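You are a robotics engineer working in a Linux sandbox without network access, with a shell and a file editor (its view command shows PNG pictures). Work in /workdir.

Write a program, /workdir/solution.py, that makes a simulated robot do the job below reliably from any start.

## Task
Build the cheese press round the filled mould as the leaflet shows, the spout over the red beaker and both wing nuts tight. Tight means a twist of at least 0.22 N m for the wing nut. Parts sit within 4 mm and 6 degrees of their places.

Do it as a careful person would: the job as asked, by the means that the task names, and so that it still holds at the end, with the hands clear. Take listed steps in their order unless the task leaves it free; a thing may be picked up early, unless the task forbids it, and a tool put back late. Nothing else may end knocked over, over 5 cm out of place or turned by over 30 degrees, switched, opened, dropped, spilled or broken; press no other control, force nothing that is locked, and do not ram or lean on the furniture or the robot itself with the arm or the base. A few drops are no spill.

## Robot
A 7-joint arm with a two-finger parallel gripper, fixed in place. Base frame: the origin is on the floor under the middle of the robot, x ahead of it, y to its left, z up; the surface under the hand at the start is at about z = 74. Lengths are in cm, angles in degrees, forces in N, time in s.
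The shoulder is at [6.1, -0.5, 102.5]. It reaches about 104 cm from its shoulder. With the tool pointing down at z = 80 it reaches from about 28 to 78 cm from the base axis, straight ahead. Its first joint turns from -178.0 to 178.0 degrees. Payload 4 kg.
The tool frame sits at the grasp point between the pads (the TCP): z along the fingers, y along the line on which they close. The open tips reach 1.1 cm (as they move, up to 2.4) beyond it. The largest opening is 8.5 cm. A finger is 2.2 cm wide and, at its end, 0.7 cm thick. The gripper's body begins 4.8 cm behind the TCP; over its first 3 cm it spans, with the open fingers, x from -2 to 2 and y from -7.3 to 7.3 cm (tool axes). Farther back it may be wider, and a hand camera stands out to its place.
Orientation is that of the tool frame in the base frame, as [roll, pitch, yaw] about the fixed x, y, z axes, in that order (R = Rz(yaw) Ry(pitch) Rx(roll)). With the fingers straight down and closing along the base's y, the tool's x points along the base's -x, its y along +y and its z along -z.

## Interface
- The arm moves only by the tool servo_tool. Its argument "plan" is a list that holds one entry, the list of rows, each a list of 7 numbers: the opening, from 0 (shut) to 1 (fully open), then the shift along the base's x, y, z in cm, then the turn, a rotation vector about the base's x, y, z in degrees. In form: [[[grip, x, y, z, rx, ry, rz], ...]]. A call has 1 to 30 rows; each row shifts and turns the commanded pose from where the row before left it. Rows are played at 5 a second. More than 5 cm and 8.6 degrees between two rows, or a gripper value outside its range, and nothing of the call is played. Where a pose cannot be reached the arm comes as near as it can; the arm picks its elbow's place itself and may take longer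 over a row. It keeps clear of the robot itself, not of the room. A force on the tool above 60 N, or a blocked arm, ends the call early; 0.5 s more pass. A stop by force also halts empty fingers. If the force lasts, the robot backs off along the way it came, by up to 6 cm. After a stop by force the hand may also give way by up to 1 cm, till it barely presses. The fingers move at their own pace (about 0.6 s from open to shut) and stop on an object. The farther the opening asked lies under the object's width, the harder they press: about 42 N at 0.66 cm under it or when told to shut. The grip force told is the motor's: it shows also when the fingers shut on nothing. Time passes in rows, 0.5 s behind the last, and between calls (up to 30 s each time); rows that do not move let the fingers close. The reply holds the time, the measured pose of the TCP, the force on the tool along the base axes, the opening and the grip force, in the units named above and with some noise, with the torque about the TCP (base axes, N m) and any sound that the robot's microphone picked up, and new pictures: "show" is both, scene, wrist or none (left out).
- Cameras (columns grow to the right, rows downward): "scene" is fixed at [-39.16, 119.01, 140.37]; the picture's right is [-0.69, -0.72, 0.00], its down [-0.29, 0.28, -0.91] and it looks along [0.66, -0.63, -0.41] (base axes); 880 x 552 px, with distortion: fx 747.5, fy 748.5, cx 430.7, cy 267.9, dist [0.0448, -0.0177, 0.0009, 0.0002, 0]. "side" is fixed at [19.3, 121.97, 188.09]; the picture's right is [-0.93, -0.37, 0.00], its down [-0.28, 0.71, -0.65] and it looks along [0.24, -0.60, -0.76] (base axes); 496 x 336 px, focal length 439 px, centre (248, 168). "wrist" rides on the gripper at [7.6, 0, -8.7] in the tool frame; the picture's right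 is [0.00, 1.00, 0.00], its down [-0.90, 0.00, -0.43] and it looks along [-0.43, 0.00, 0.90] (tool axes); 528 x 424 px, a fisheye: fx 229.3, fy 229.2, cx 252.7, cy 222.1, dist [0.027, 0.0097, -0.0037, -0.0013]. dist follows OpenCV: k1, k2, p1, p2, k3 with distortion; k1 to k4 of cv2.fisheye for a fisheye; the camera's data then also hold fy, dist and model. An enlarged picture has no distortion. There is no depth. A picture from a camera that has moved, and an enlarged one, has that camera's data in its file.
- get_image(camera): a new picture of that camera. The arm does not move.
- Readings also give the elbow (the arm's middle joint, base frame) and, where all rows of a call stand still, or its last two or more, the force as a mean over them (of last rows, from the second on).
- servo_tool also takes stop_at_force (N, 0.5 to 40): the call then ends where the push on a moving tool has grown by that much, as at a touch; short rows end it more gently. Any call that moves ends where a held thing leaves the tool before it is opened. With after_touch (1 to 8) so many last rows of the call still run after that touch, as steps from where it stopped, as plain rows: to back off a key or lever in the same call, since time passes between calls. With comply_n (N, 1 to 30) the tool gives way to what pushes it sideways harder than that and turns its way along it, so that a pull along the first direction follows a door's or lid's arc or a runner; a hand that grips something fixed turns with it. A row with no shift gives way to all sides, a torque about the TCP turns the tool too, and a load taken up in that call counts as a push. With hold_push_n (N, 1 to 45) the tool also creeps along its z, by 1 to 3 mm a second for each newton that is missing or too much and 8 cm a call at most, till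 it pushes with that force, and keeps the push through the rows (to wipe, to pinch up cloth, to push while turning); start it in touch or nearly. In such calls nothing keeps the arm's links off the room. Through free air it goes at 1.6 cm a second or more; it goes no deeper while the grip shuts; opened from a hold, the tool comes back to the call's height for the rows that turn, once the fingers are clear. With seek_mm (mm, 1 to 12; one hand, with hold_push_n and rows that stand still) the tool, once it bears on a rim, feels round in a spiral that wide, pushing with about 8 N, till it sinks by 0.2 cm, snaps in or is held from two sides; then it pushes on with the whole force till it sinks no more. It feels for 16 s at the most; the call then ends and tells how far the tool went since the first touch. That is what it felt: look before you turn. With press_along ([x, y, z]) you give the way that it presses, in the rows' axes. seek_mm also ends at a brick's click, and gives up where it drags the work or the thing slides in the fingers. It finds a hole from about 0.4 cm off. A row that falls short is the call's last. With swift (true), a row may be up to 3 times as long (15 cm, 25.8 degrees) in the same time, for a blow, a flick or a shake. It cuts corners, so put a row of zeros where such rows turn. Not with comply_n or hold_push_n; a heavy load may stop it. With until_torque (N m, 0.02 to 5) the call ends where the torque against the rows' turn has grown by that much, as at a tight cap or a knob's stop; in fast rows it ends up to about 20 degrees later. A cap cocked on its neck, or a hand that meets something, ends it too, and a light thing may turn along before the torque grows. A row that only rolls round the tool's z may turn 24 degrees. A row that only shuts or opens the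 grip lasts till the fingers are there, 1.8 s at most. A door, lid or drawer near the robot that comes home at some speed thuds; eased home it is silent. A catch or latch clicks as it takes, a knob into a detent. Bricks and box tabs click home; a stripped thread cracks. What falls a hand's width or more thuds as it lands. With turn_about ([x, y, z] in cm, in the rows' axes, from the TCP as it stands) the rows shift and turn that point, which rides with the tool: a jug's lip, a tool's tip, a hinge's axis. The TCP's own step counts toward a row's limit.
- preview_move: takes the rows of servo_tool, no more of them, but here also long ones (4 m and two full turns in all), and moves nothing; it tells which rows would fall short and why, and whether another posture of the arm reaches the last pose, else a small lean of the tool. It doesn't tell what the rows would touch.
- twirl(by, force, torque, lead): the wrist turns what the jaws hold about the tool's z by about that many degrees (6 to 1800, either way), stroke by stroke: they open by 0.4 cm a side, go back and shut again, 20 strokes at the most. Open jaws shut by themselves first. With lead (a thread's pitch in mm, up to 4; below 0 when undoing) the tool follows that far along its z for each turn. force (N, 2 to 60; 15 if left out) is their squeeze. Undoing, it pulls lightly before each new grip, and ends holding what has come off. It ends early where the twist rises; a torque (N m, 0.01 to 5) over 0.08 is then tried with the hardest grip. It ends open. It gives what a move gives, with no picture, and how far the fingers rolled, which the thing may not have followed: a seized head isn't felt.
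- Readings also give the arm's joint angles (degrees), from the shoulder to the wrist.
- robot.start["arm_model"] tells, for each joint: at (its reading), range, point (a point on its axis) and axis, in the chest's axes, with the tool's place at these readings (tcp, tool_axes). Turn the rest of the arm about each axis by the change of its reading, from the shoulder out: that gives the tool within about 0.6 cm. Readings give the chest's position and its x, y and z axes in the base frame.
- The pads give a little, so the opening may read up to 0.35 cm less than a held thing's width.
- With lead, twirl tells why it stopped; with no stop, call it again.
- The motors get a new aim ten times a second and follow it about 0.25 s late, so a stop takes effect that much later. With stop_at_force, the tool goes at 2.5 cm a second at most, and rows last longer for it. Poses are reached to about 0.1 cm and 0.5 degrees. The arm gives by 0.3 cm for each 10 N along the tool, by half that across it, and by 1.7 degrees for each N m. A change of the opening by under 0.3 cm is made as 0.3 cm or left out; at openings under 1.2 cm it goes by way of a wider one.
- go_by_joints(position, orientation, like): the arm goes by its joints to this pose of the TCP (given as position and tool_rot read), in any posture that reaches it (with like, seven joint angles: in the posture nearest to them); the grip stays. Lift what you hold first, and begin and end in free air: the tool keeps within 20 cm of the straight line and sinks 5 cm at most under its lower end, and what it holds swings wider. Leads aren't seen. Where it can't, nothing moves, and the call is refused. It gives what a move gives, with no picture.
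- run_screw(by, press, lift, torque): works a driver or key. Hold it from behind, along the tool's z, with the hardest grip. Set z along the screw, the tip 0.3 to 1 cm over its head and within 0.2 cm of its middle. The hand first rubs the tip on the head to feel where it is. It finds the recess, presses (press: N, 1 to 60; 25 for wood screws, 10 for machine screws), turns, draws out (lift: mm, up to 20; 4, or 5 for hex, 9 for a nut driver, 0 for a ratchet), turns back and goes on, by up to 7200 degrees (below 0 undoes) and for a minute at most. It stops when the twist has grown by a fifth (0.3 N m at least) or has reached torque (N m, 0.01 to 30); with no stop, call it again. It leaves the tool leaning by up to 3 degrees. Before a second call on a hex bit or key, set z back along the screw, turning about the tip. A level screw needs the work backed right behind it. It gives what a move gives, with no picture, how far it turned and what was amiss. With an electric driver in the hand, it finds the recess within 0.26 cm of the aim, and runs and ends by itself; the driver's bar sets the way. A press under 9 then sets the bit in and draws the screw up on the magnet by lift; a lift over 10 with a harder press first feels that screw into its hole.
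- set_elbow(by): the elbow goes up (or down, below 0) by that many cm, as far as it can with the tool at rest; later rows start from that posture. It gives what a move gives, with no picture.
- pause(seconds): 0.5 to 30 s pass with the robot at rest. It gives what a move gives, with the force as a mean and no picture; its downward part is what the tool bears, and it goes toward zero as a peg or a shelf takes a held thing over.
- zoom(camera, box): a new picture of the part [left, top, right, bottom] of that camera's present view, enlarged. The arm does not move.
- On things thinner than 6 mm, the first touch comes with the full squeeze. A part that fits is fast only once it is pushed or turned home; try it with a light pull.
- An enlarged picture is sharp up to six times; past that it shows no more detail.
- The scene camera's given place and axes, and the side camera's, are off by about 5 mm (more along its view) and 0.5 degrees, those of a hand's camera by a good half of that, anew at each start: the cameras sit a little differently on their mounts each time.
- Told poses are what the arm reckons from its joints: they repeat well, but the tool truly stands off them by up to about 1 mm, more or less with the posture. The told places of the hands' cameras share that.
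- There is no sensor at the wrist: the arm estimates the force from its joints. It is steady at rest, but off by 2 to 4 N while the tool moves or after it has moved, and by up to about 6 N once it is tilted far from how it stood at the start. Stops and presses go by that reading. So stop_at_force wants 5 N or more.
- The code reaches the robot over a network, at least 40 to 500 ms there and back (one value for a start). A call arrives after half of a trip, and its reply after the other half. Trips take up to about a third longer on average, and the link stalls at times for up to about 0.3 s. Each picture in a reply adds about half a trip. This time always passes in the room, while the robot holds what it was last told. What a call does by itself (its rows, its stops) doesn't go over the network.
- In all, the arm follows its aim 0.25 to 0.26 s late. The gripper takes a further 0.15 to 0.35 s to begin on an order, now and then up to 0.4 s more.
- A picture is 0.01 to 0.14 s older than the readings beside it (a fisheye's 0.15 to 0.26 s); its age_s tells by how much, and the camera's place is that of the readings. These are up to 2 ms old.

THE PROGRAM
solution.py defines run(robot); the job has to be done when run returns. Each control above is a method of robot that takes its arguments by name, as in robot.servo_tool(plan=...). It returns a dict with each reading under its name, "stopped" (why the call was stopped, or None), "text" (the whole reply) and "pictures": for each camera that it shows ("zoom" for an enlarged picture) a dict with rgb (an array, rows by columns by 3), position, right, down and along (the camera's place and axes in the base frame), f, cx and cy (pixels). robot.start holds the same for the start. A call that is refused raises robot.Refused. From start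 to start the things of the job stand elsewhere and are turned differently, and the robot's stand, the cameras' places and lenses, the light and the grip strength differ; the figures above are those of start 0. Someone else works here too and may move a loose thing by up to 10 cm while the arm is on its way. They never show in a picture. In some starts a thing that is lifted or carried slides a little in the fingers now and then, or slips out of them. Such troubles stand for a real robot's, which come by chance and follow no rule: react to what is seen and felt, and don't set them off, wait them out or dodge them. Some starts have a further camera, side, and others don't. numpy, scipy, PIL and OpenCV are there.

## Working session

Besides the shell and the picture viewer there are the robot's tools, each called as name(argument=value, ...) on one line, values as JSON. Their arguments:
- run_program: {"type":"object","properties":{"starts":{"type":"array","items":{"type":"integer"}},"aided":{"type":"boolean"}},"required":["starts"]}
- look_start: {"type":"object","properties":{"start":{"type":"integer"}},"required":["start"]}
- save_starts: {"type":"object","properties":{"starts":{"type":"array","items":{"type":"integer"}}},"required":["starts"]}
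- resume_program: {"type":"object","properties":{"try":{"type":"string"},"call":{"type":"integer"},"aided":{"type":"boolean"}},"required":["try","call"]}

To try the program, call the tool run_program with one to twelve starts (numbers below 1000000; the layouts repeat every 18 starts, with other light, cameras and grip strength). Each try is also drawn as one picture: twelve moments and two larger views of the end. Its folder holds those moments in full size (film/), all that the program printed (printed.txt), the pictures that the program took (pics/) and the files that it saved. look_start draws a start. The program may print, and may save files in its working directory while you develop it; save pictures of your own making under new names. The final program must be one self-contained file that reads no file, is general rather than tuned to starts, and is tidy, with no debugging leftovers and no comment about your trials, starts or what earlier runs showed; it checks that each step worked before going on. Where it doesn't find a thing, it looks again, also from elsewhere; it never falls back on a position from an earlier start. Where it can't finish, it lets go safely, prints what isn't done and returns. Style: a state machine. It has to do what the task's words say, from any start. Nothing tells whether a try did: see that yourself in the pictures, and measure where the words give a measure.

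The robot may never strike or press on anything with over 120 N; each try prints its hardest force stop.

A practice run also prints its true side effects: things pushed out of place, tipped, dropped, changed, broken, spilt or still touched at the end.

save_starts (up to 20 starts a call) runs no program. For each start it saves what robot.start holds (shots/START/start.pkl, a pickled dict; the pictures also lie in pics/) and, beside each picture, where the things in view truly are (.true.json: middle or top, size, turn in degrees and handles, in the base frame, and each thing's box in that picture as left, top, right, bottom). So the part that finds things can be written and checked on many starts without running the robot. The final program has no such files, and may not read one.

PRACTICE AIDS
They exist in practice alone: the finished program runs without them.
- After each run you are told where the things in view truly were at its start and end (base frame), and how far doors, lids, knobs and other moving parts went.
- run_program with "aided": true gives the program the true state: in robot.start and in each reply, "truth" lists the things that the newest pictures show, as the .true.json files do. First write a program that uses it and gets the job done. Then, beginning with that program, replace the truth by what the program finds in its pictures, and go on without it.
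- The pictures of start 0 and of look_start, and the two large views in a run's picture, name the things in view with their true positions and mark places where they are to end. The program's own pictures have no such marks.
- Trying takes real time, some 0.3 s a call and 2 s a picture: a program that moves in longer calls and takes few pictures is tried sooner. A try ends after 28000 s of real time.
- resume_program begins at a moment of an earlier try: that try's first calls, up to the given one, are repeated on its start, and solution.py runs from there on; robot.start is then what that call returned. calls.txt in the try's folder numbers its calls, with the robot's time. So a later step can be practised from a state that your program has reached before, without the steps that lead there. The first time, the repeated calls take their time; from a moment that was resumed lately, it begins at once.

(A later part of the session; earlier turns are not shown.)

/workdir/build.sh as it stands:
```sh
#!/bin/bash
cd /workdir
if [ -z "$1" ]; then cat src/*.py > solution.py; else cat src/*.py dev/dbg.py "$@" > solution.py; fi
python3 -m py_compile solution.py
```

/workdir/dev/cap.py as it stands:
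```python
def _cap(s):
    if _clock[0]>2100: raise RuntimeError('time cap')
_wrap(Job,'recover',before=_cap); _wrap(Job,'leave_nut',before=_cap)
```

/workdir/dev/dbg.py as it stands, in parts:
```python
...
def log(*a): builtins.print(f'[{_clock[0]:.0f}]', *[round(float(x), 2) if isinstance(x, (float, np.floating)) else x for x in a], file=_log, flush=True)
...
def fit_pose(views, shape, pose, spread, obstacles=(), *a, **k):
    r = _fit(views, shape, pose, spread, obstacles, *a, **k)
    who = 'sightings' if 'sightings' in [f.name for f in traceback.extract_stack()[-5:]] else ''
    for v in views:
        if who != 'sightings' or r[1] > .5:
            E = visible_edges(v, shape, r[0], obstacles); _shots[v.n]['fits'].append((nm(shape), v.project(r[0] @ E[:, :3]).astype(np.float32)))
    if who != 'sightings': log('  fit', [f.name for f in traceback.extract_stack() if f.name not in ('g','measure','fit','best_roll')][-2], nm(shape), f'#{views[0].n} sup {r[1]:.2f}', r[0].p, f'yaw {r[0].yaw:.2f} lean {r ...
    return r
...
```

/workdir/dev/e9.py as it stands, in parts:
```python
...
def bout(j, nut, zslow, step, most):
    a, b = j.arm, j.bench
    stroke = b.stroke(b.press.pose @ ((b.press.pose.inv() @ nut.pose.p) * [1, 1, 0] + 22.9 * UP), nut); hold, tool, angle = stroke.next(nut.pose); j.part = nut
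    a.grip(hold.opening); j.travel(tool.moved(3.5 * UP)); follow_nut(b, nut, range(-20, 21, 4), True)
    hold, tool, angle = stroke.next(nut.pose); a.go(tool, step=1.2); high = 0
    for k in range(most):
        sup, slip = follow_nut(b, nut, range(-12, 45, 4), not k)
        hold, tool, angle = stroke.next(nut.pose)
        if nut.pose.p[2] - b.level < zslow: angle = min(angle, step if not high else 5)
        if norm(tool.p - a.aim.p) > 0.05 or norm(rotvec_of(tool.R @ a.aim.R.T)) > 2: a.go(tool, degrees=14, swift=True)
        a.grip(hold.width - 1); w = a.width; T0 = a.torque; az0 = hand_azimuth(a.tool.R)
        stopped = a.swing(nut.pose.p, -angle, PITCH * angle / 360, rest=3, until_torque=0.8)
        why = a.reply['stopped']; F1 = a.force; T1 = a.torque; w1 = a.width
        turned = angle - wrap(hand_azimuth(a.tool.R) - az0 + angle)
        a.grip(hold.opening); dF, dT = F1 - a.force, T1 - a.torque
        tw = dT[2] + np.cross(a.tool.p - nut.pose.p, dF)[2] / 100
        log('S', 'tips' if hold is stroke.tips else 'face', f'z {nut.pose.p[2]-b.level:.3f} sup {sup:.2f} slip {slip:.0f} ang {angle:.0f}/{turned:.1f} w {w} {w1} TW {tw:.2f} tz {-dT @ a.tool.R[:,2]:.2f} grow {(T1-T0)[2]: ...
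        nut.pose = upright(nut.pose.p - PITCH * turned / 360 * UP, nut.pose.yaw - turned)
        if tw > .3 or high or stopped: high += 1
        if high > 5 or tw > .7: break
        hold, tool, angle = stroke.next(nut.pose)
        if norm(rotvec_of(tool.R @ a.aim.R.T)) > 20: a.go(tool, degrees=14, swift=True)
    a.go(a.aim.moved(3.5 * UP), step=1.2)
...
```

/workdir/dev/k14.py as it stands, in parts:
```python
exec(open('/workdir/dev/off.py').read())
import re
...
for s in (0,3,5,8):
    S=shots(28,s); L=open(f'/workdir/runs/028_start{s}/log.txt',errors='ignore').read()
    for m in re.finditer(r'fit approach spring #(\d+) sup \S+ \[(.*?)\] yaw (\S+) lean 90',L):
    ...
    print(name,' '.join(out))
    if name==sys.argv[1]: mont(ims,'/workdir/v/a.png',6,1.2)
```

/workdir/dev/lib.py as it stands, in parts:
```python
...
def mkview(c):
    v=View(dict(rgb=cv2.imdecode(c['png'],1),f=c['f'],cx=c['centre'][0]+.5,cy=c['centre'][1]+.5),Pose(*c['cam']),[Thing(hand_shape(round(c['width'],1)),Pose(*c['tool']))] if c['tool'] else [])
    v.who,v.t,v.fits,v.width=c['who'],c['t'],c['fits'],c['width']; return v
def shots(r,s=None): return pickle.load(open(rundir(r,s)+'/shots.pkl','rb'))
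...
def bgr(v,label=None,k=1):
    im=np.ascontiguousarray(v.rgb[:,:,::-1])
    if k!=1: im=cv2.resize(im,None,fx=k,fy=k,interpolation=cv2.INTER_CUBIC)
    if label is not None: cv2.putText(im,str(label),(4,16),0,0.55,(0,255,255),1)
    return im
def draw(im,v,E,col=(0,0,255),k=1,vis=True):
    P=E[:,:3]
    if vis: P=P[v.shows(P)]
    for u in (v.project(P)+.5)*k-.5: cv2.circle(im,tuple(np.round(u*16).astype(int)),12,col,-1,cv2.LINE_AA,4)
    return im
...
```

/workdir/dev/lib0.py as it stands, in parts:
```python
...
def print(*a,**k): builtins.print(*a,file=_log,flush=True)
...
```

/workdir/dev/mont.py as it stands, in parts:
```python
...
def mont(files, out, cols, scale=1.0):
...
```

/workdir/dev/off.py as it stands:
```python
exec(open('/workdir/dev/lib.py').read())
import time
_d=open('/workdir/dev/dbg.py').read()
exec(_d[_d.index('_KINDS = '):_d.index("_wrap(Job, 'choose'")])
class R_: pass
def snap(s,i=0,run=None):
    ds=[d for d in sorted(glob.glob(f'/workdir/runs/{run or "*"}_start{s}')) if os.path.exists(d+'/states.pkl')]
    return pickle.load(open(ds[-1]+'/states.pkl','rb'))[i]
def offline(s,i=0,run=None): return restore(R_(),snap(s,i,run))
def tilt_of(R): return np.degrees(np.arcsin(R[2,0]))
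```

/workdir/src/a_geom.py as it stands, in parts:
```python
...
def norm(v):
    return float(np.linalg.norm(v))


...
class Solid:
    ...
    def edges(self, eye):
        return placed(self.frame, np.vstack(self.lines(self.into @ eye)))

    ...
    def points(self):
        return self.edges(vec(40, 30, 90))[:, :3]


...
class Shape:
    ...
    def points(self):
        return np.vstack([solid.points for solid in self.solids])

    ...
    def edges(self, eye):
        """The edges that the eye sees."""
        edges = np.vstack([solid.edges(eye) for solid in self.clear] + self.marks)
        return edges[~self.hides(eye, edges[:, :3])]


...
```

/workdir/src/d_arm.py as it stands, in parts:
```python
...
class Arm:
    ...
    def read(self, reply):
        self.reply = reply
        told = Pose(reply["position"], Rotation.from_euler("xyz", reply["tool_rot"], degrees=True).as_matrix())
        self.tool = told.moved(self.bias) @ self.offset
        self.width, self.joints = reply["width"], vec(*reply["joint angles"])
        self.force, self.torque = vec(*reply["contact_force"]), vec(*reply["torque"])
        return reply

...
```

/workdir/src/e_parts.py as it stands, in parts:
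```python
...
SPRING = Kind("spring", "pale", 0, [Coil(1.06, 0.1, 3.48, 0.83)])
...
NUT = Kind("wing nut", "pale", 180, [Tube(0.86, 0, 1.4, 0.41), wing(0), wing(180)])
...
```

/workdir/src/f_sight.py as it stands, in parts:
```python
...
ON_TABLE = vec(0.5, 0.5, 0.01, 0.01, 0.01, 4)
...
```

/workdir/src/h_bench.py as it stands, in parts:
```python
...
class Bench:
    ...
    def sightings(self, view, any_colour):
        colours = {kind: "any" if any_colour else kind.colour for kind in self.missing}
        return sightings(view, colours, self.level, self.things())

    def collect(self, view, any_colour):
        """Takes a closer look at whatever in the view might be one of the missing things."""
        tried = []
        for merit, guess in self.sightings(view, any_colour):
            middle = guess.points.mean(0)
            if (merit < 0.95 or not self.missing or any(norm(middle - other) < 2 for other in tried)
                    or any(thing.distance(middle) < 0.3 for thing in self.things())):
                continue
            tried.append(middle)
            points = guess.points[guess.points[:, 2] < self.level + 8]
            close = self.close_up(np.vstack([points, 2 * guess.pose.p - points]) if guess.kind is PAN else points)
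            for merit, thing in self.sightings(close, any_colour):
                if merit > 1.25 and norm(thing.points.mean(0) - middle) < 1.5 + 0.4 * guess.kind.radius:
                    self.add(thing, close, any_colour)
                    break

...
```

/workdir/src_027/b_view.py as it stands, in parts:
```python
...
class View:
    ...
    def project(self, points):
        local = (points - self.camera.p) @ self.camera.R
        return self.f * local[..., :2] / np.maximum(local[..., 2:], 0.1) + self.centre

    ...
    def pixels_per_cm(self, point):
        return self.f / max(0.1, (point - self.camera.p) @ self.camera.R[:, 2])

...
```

```bash
cd /workdir && cat > dev/k15.py <<'E'
exec(open('/workdir/dev/off.py').read())
import re
cases=[(27,63,121),(27,63,122),(27,63,120),(27,66,266),(27,66,178)]
for s in (0,3,5,8):
    L=open(f'/workdir/runs/028_start{s}/log.txt',errors='ignore').read()
    cases+=[(28,s,int(m[1])) for m in re.finditer(r'found spring \[.*?\] yaw \S+ lean 90 #(\d+)',L)]
ims=[]
for r_,s,i in cases:
    v=mkview(shots(r_,s)[i]); im=bgr(v,f'{s}:{i}'); o=[]
    for col in ('pale','any'):
        r=sightings(v,{k:col for k in (SPRING,NUT)},74,[])
        o.append([(t.kind.name,round(m,2),round(t.pose.lean)) for m,t in r][:2])
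        if r and col=='pale': t=r[0][1]; draw(im,v,t.edges(v.camera.p)); c=v.project(t.points.mean(0)).astype(int); sup=fit_pose([v],t.kind,t.pose,ON_TABLE)[1]
    print(s,i,round(v.pixels_per_cm(t.pose.p)),f'{sup:.2f}',o)
    ims.append(cv2.getRectSubPix(im,(240,240),tuple(map(float,c))))
mont(ims,'/workdir/v/a.png',6,1.2)
E
python3 dev/k15.py
```

```text
63 121 41 0.42 [[('spring', 1.28, 90), ('wing nut', 1.07, 124)], [('spring', 1.21, 90), ('wing nut', 1.0, 124)]]
63 122 42 0.57 [[('spring', 1.29, 90), ('wing nut', 1.07, 90)], [('spring', 1.2, 90), ('wing nut', 1.06, 90)]]
63 120 11 0.78 [[('spring', 1.45, 90), ('wing nut', 1.26, 124)], [('spring', 1.36, 90), ('wing nut', 1.21, 124)]]
66 266 11 0.85 [[('spring', 1.62, 90), ('wing nut', 1.4, 124)], [('spring', 1.6, 90), ('wing nut', 1.35, 124)]]
66 178 19 0.63 [[('spring', 1.22, 90), ('wing nut', 1.01, 124)], []]
0 43 43 0.59 [[('spring', 1.37, 90), ('wing nut', 1.13, 124)], [('spring', 1.41, 90), ('wing nut', 1.12, 124)]]
3 59 36 0.66 [[('spring', 1.68, 0), ('spring', 1.39, 90)], [('spring', 1.66, 0), ('spring', 1.15, 90)]]
3 99 40 0.58 [[('spring', 1.48, 90), ('wing nut', 1.07, 90)], [('spring', 1.49, 90), ('wing nut', 1.06, 124)]]
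5 48 39 0.50 [[('spring', 1.45, 90), ('wing nut', 1.12, 90)], [('spring', 1.42, 90), ('wing nut', 1.21, 124)]]
5 111 41 0.57 [[('spring', 1.37, 90), ('wing nut', 1.15, 124)], [('spring', 1.49, 90), ('wing nut', 1.06, 124)]]
8 49 43 0.60 [[('spring', 1.33, 90), ('wing nut', 1.0, 124)], [('spring', 1.36, 90), ('wing nut', 1.05, 124)]]
8 81 43 0.58 [[('spring', 1.29, 90), ('wing nut', 1.04, 124)], [('spring', 1.39, 90), ('wing nut', 1.05, 124)]]
8 106 43 0.68 [[('spring', 1.4, 90), ('wing nut', 1.1, 124)], [('spring', 1.44, 90), ('wing nut', 1.1, 124)]]
```

View /workdir/v/a.png

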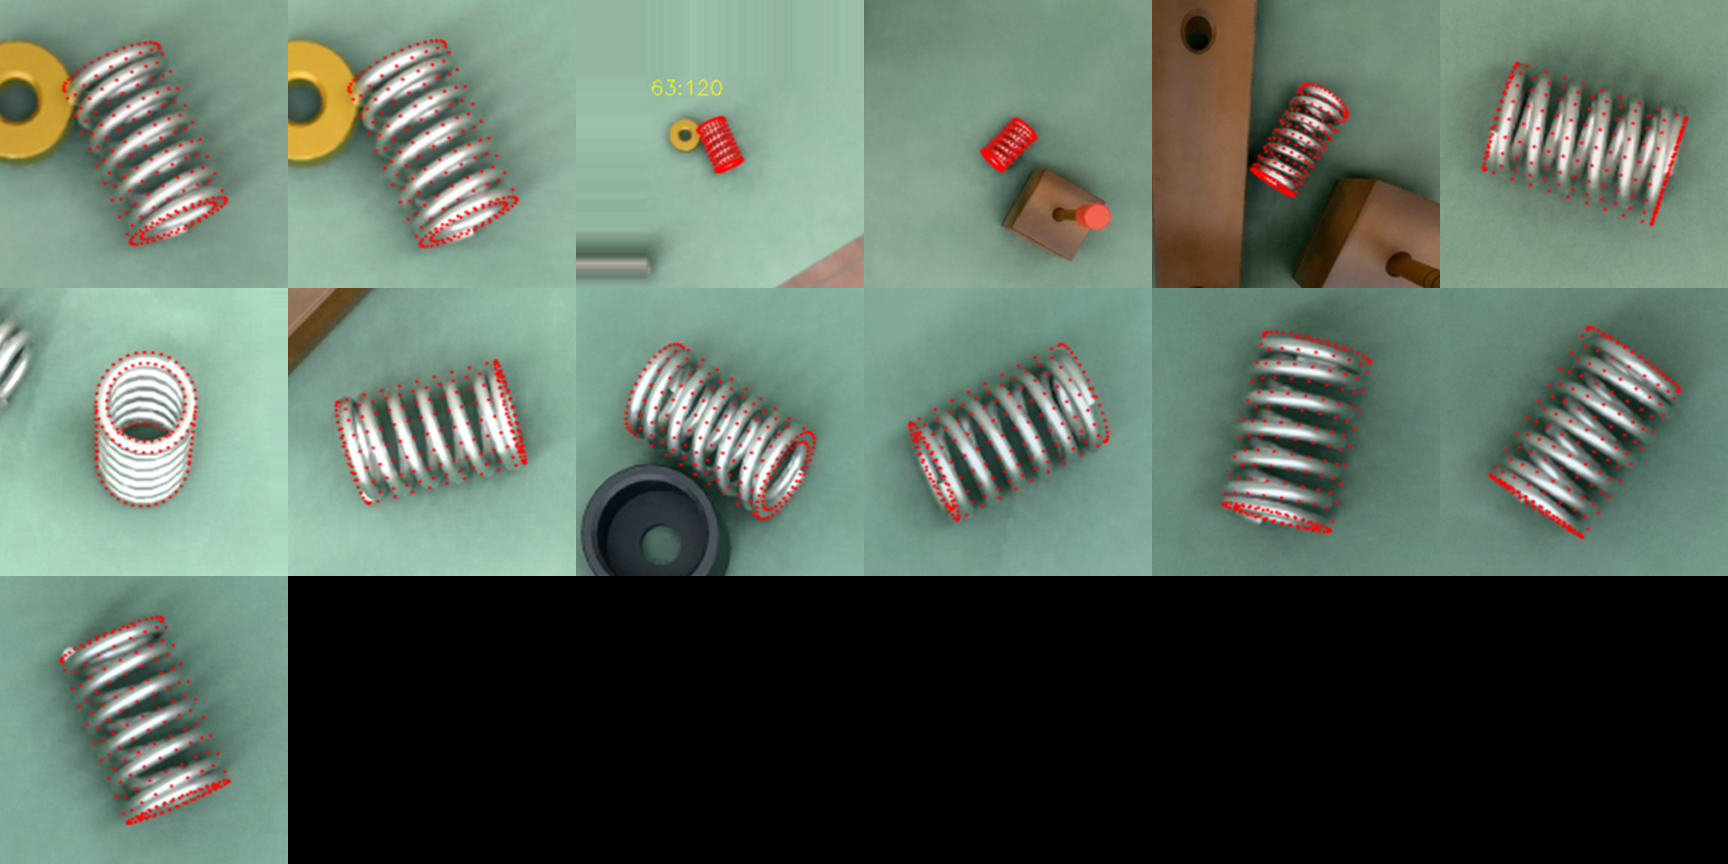

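```bash
cd /workdir && python3 - <<'E'
def sub(f,a,b):
    s=open(f).read(); assert s.count(a)==1,(f,a,s.count(a)); open(f,'w').write(s.replace(a,b))
sub('src/h_bench.py','''                if merit > 1.25 and norm(thing.points.mean(0) - middle) < 1.5 + 0.4 * guess.kind.radius:
''','''                if merit > 1.25 - 0.1 * any_colour and norm(thing.points.mean(0) - middle) < 1.5 + 0.4 * guess.kind.radius:
''')
E
./build.sh dev/cap.py && cat dev/c2.py | head -50; (time timeout 560 python3 dev/c2.py own 18,19,21,23,24,25) 2>&1 | tail -30
```

```text
exec(open('/workdir/dev/lib.py').read())
import re,time
mode=sys.argv[1]; runs=[(22,int(s)) for s in sys.argv[2].split(',')]
for r,s in runs:
    S=shots(r,s); TT=[(k,p.p) for k,p in true_things(s) if k is not GAUGE]
    L=open(rundir(r,s)+'/log.txt',errors='ignore').read(); L=L[:L.index('leaflet')]
    for m in re.finditer(r'found wing nut \[(.*?)\]',L): TT.append((NUT,vec(*map(float,m[1].split()))))
    best={i:[0,0] for i in range(len(TT))}; wrong=[]; t0=time.time()
    kinds={k:(k.colour if mode=='own' else 'any') for k in LOOSE_KINDS+[BASE]}
    for n,c in enumerate(S):
        if 'calibrate/' in c['who']: break
        if 'scan' not in c['who']: continue
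        v=mkview(c); close='close_up' in c['who']; seen=[]
        for merit,t in sightings(v,kinds,74,[]):
            mid=t.points.mean(0)
            if any(norm(mid-o)<2 for o in seen): continue
            seen.append(mid)
            hit=[i for i,(k,p) in enumerate(TT) if k is t.kind and norm((p-t.pose.p)[:2])<1.6 and (k is NUT or t.pose.lean<45)]
            if hit: best[hit[0]][close]=max(best[hit[0]][close],merit)
            elif merit>(1.2 if close else 1.3): wrong.append(f'#{n}{"c" if close else ""} {t.kind.name}{" L" if t.pose.lean>45 else ""} {merit:.2f}@'+min(TT,key=lambda x:norm(x[1]-t.pose.p))[0].name)
    print(s,f'{time.time()-t0:.0f}s weak:',[f'{TT[i][0].name} {a:.2f}/{b:.2f}' for i,(a,b) in best.items() if a<1.15 or b<1.4],'wrong:',wrong,flush=True)
18 18s weak: ['pan 1.58/1.33'] wrong: []
19 30s weak: [] wrong: ['#34 wing nut 1.42@spring', '#39 top bar 1.58@pressure bar']
21 37s weak: [] wrong: []
23 24s weak: ['base 1.07/1.71'] wrong: ['#33 wing nut L 1.30@spring']
24 17s weak: [] wrong: []
25 37s weak: ['pan 1.73/1.33'] wrong: []

real	2m43.359s
user	2m43.392s
sys	0m0.614s
```

```bash
cd /workdir && cat dev/k5.py | head -40; cat dev/k11.py; cat dev/off.py
```

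```text
exec(open('/workdir/dev/off.py').read())
# planning regression: every choose of the given run's snapshots for washers and nuts
for s in (31,33,37,38,39,40,42,44,45,46,47,52):
    S=pickle.load(open(f'/workdir/runs/025_start{s}/states.pkl','rb')); out=[]; seen=set()
    for st in S:
        if st['tag'] in('washer','wing nut') and (st['done'],len(out)>99) not in seen:
            seen.add((st['done'],False)); j=restore(R_(),st); t0=time.time()
            try: j.choose(); t=j.transfer; out.append(f"{st['tag']} {t.cost:.1f} t{tilt_of(t.source.R@t.hold.tool.R):.0f} {time.time()-t0:.0f}s")
            except Setback as e: out.append(str(e))
    print(s,' | '.join(out),flush=True)
exec(open('/workdir/dev/off.py').read())
# Monte Carlo: a part dropped on the table, rolled till it meets something; is there a chain of carries to its seat?
kind={'spring':SPRING,'nut':NUT,'cup':CUP,'washer':WASHER,'gauge':GAUGE}[sys.argv[1]]; rng=np.random.default_rng(int(sys.argv[2])); N=int(sys.argv[3])
def chain(j,part):
    b=j.bench; out=[]
    for _ in range(5):
        t=b.transfer(part,j.steps[0])
        if not t: return out+['NONE']
        out.append(f'w{t.hold.width:.1f}/{t.hold.opening-t.hold.width:.1f} t{tilt_of(t.source.R@t.hold.tool.R):.0f} sl{np.degrees(np.arcsin((t.source.R@t.hold.tool.R)[2,1])):.0f} l{t.source.lean:.0f}>{t.target.lean:.0f}')
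        if t.final: return out
        part.pose=t.target
    return out+['LOOP']
for n in range(N):
    s=rng.choice([55,57,65,54,59,61,68,56]); St=pickle.load(open(f'/workdir/runs/027_start{s}/states.pkl','rb'))
    j=restore(R_(),[x for x in St if x['tag']==kind.name][0]); b=j.bench
    part=[t for t in b.loose if t.kind is kind][0]; others=b.things(part)+b.leaflet
    inside=cv2.distanceTransform(b.top,cv2.DIST_L2,3)
    def gap(p): return min(t.distance(p@kind.points).min() for t in others)
    while True:
        a=rng.uniform(0,1); P=part.pose.p*a+(1-a)*b.press.pose.p+rng.normal(0,5,3); P[2]=b.level
        rest=kind.lying[rng.integers(len(kind.lying))] if kind.lying else STANDING
        g=upright(P,rng.uniform(0,360))
        if gap(g@rest)<.1: continue
        for k in range(150):
            if gap(g.moved(.1*g.R[:,0])@rest)<.05: break
            g=g.moved(.1*g.R[:,0])
        else: continue
        if rng.uniform()<.5:
            for k in range(40):
                c=[h for h in (g@upright((.03,0,0),d) for d in (0,2,-2,4,-4)) if gap(h@rest)>.02]
                if c: g=c[0]
        c,r=np.round(g.p[:2]-CELLS[0,0]).astype(int)
        if inside[r,c]>2: break
    part.pose=g@rest; near=min(others,key=lambda t:t.distance(part.points).min()); t0=time.time(); p0=part.pose.p
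    r=chain(j,part)
    print(s,p0.round(),getattr(near.kind,'name','press' if near is b.press else 'leaflet'),' | '.join(r),f'{time.time()-t0:.0f}s',flush=True)
exec(open('/workdir/dev/lib.py').read())
import time
_d=open('/workdir/dev/dbg.py').read()
exec(_d[_d.index('_KINDS = '):_d.index("_wrap(Job, 'choose'")])
class R_: pass
def snap(s,i=0,run=None):
    ds=[d for d in sorted(glob.glob(f'/workdir/runs/{run or "*"}_start{s}')) if os.path.exists(d+'/states.pkl')]
    return pickle.load(open(ds[-1]+'/states.pkl','rb'))[i]
def offline(s,i=0,run=None): return restore(R_(),snap(s,i,run))
def tilt_of(R): return np.degrees(np.arcsin(R[2,0]))
```

```bash
cd /workdir && ls runs/027_start55 && ls runs/027_start55/pics | wc -l && ls runs/027_start55/pics | head -5 && ls runs/027_start55/pics | tail -3 && wc runs/027_start55/calls.txt && head -c 1500 runs/027_start55/calls.txt; df -h /workdir | tail -1; du -sh runs
```

```text
calls.txt
film
film.png
log.txt
pics
printed.txt
shots.pkl
solution.py
states.pkl
1104
000_scene.json
000_scene.png
000_side.json
000_side.png
000_wrist.json
986_zoom.png
994_zoom.json
994_zoom.png
 1258  5032 26158 runs/027_start55/calls.txt
1 1.3 s servo_tool
2 2.5 s servo_tool
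3 7.7 s servo_tool
4 7.8 s zoom
5 7.9 s zoom
6 9.1 s servo_tool
7 10.3 s servo_tool
8 10.4 s zoom
9 11.8 s zoom
10 12.3 s zoom
11 12.6 s zoom
12 12.8 s zoom
13 13.5 s zoom
14 13.8 s zoom
15 14.0 s zoom
16 14.3 s zoom
17 14.9 s zoom
18 16.3 s zoom
19 16.7 s zoom
20 17.2 s zoom
21 17.6 s zoom
22 17.9 s zoom
23 18.1 s zoom
24 18.8 s zoom
25 19.1 s zoom
26 19.7 s zoom
27 20.1 s zoom
28 20.6 s zoom
29 24.1 s servo_tool
30 24.2 s zoom
31 24.4 s zoom
32 24.7 s zoom
33 24.9 s zoom
34 25.1 s zoom
35 29.7 s servo_tool
36 29.8 s zoom
37 30.0 s zoom
38 30.3 s zoom
39 30.7 s zoom
40 31.8 s zoom
41 34.7 s servo_tool
42 34.8 s zoom
43 37.9 s servo_tool
44 38.0 s zoom
45 40.6 s servo_tool
46 40.7 s zoom
47 44.7 s servo_tool
48 44.8 s zoom
49 47.7 s servo_tool
50 47.8 s zoom
51 50.4 s servo_tool
52 50.5 s zoom
53 52.2 s servo_tool
54 57.2 s servo_tool
55 57.4 s zoom
56 58.6 s servo_tool
57 59.8 s servo_tool
58 61.0 s servo_tool
59 63.5 s servo_tool
60 64.7 s servo_tool
61 66.5 s servo_tool
62 66.5 s zoom
63 72.3 s servo_tool
64 76.1 s set_elbow
65 76.2 s zoom
66 76.3 s zoom
67 76.5 s zoom
68 78.0 s servo_tool
69 79.2 s servo_tool
70 80.4 s servo_tool
71 81.6 s servo_tool
72 83.7 s servo_tool
73 84.9 s servo_tool
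74 86.5 s servo_tool
75 86.6 s zoom
76 90.1 s servo_tool
77 94.7 s servo_tool
78 94.8 s zoom
79 96.0 s servo_tool
80 97.2 s servo_tool
81 98.4 s servo_tool
82 100.8 s servo_tool
83 102.0 s servo_tool
84 103.8 s servo_tool
85 103.9 s zoom
86 113.5 /dev/vda        252G  9.6G   72G  12% /
8.0G	runs
```

```bash
cd /workdir && rm -rf src_029 && cp -r src src_029 && ./build.sh dev/cap.py
```

```text
(no output)
```

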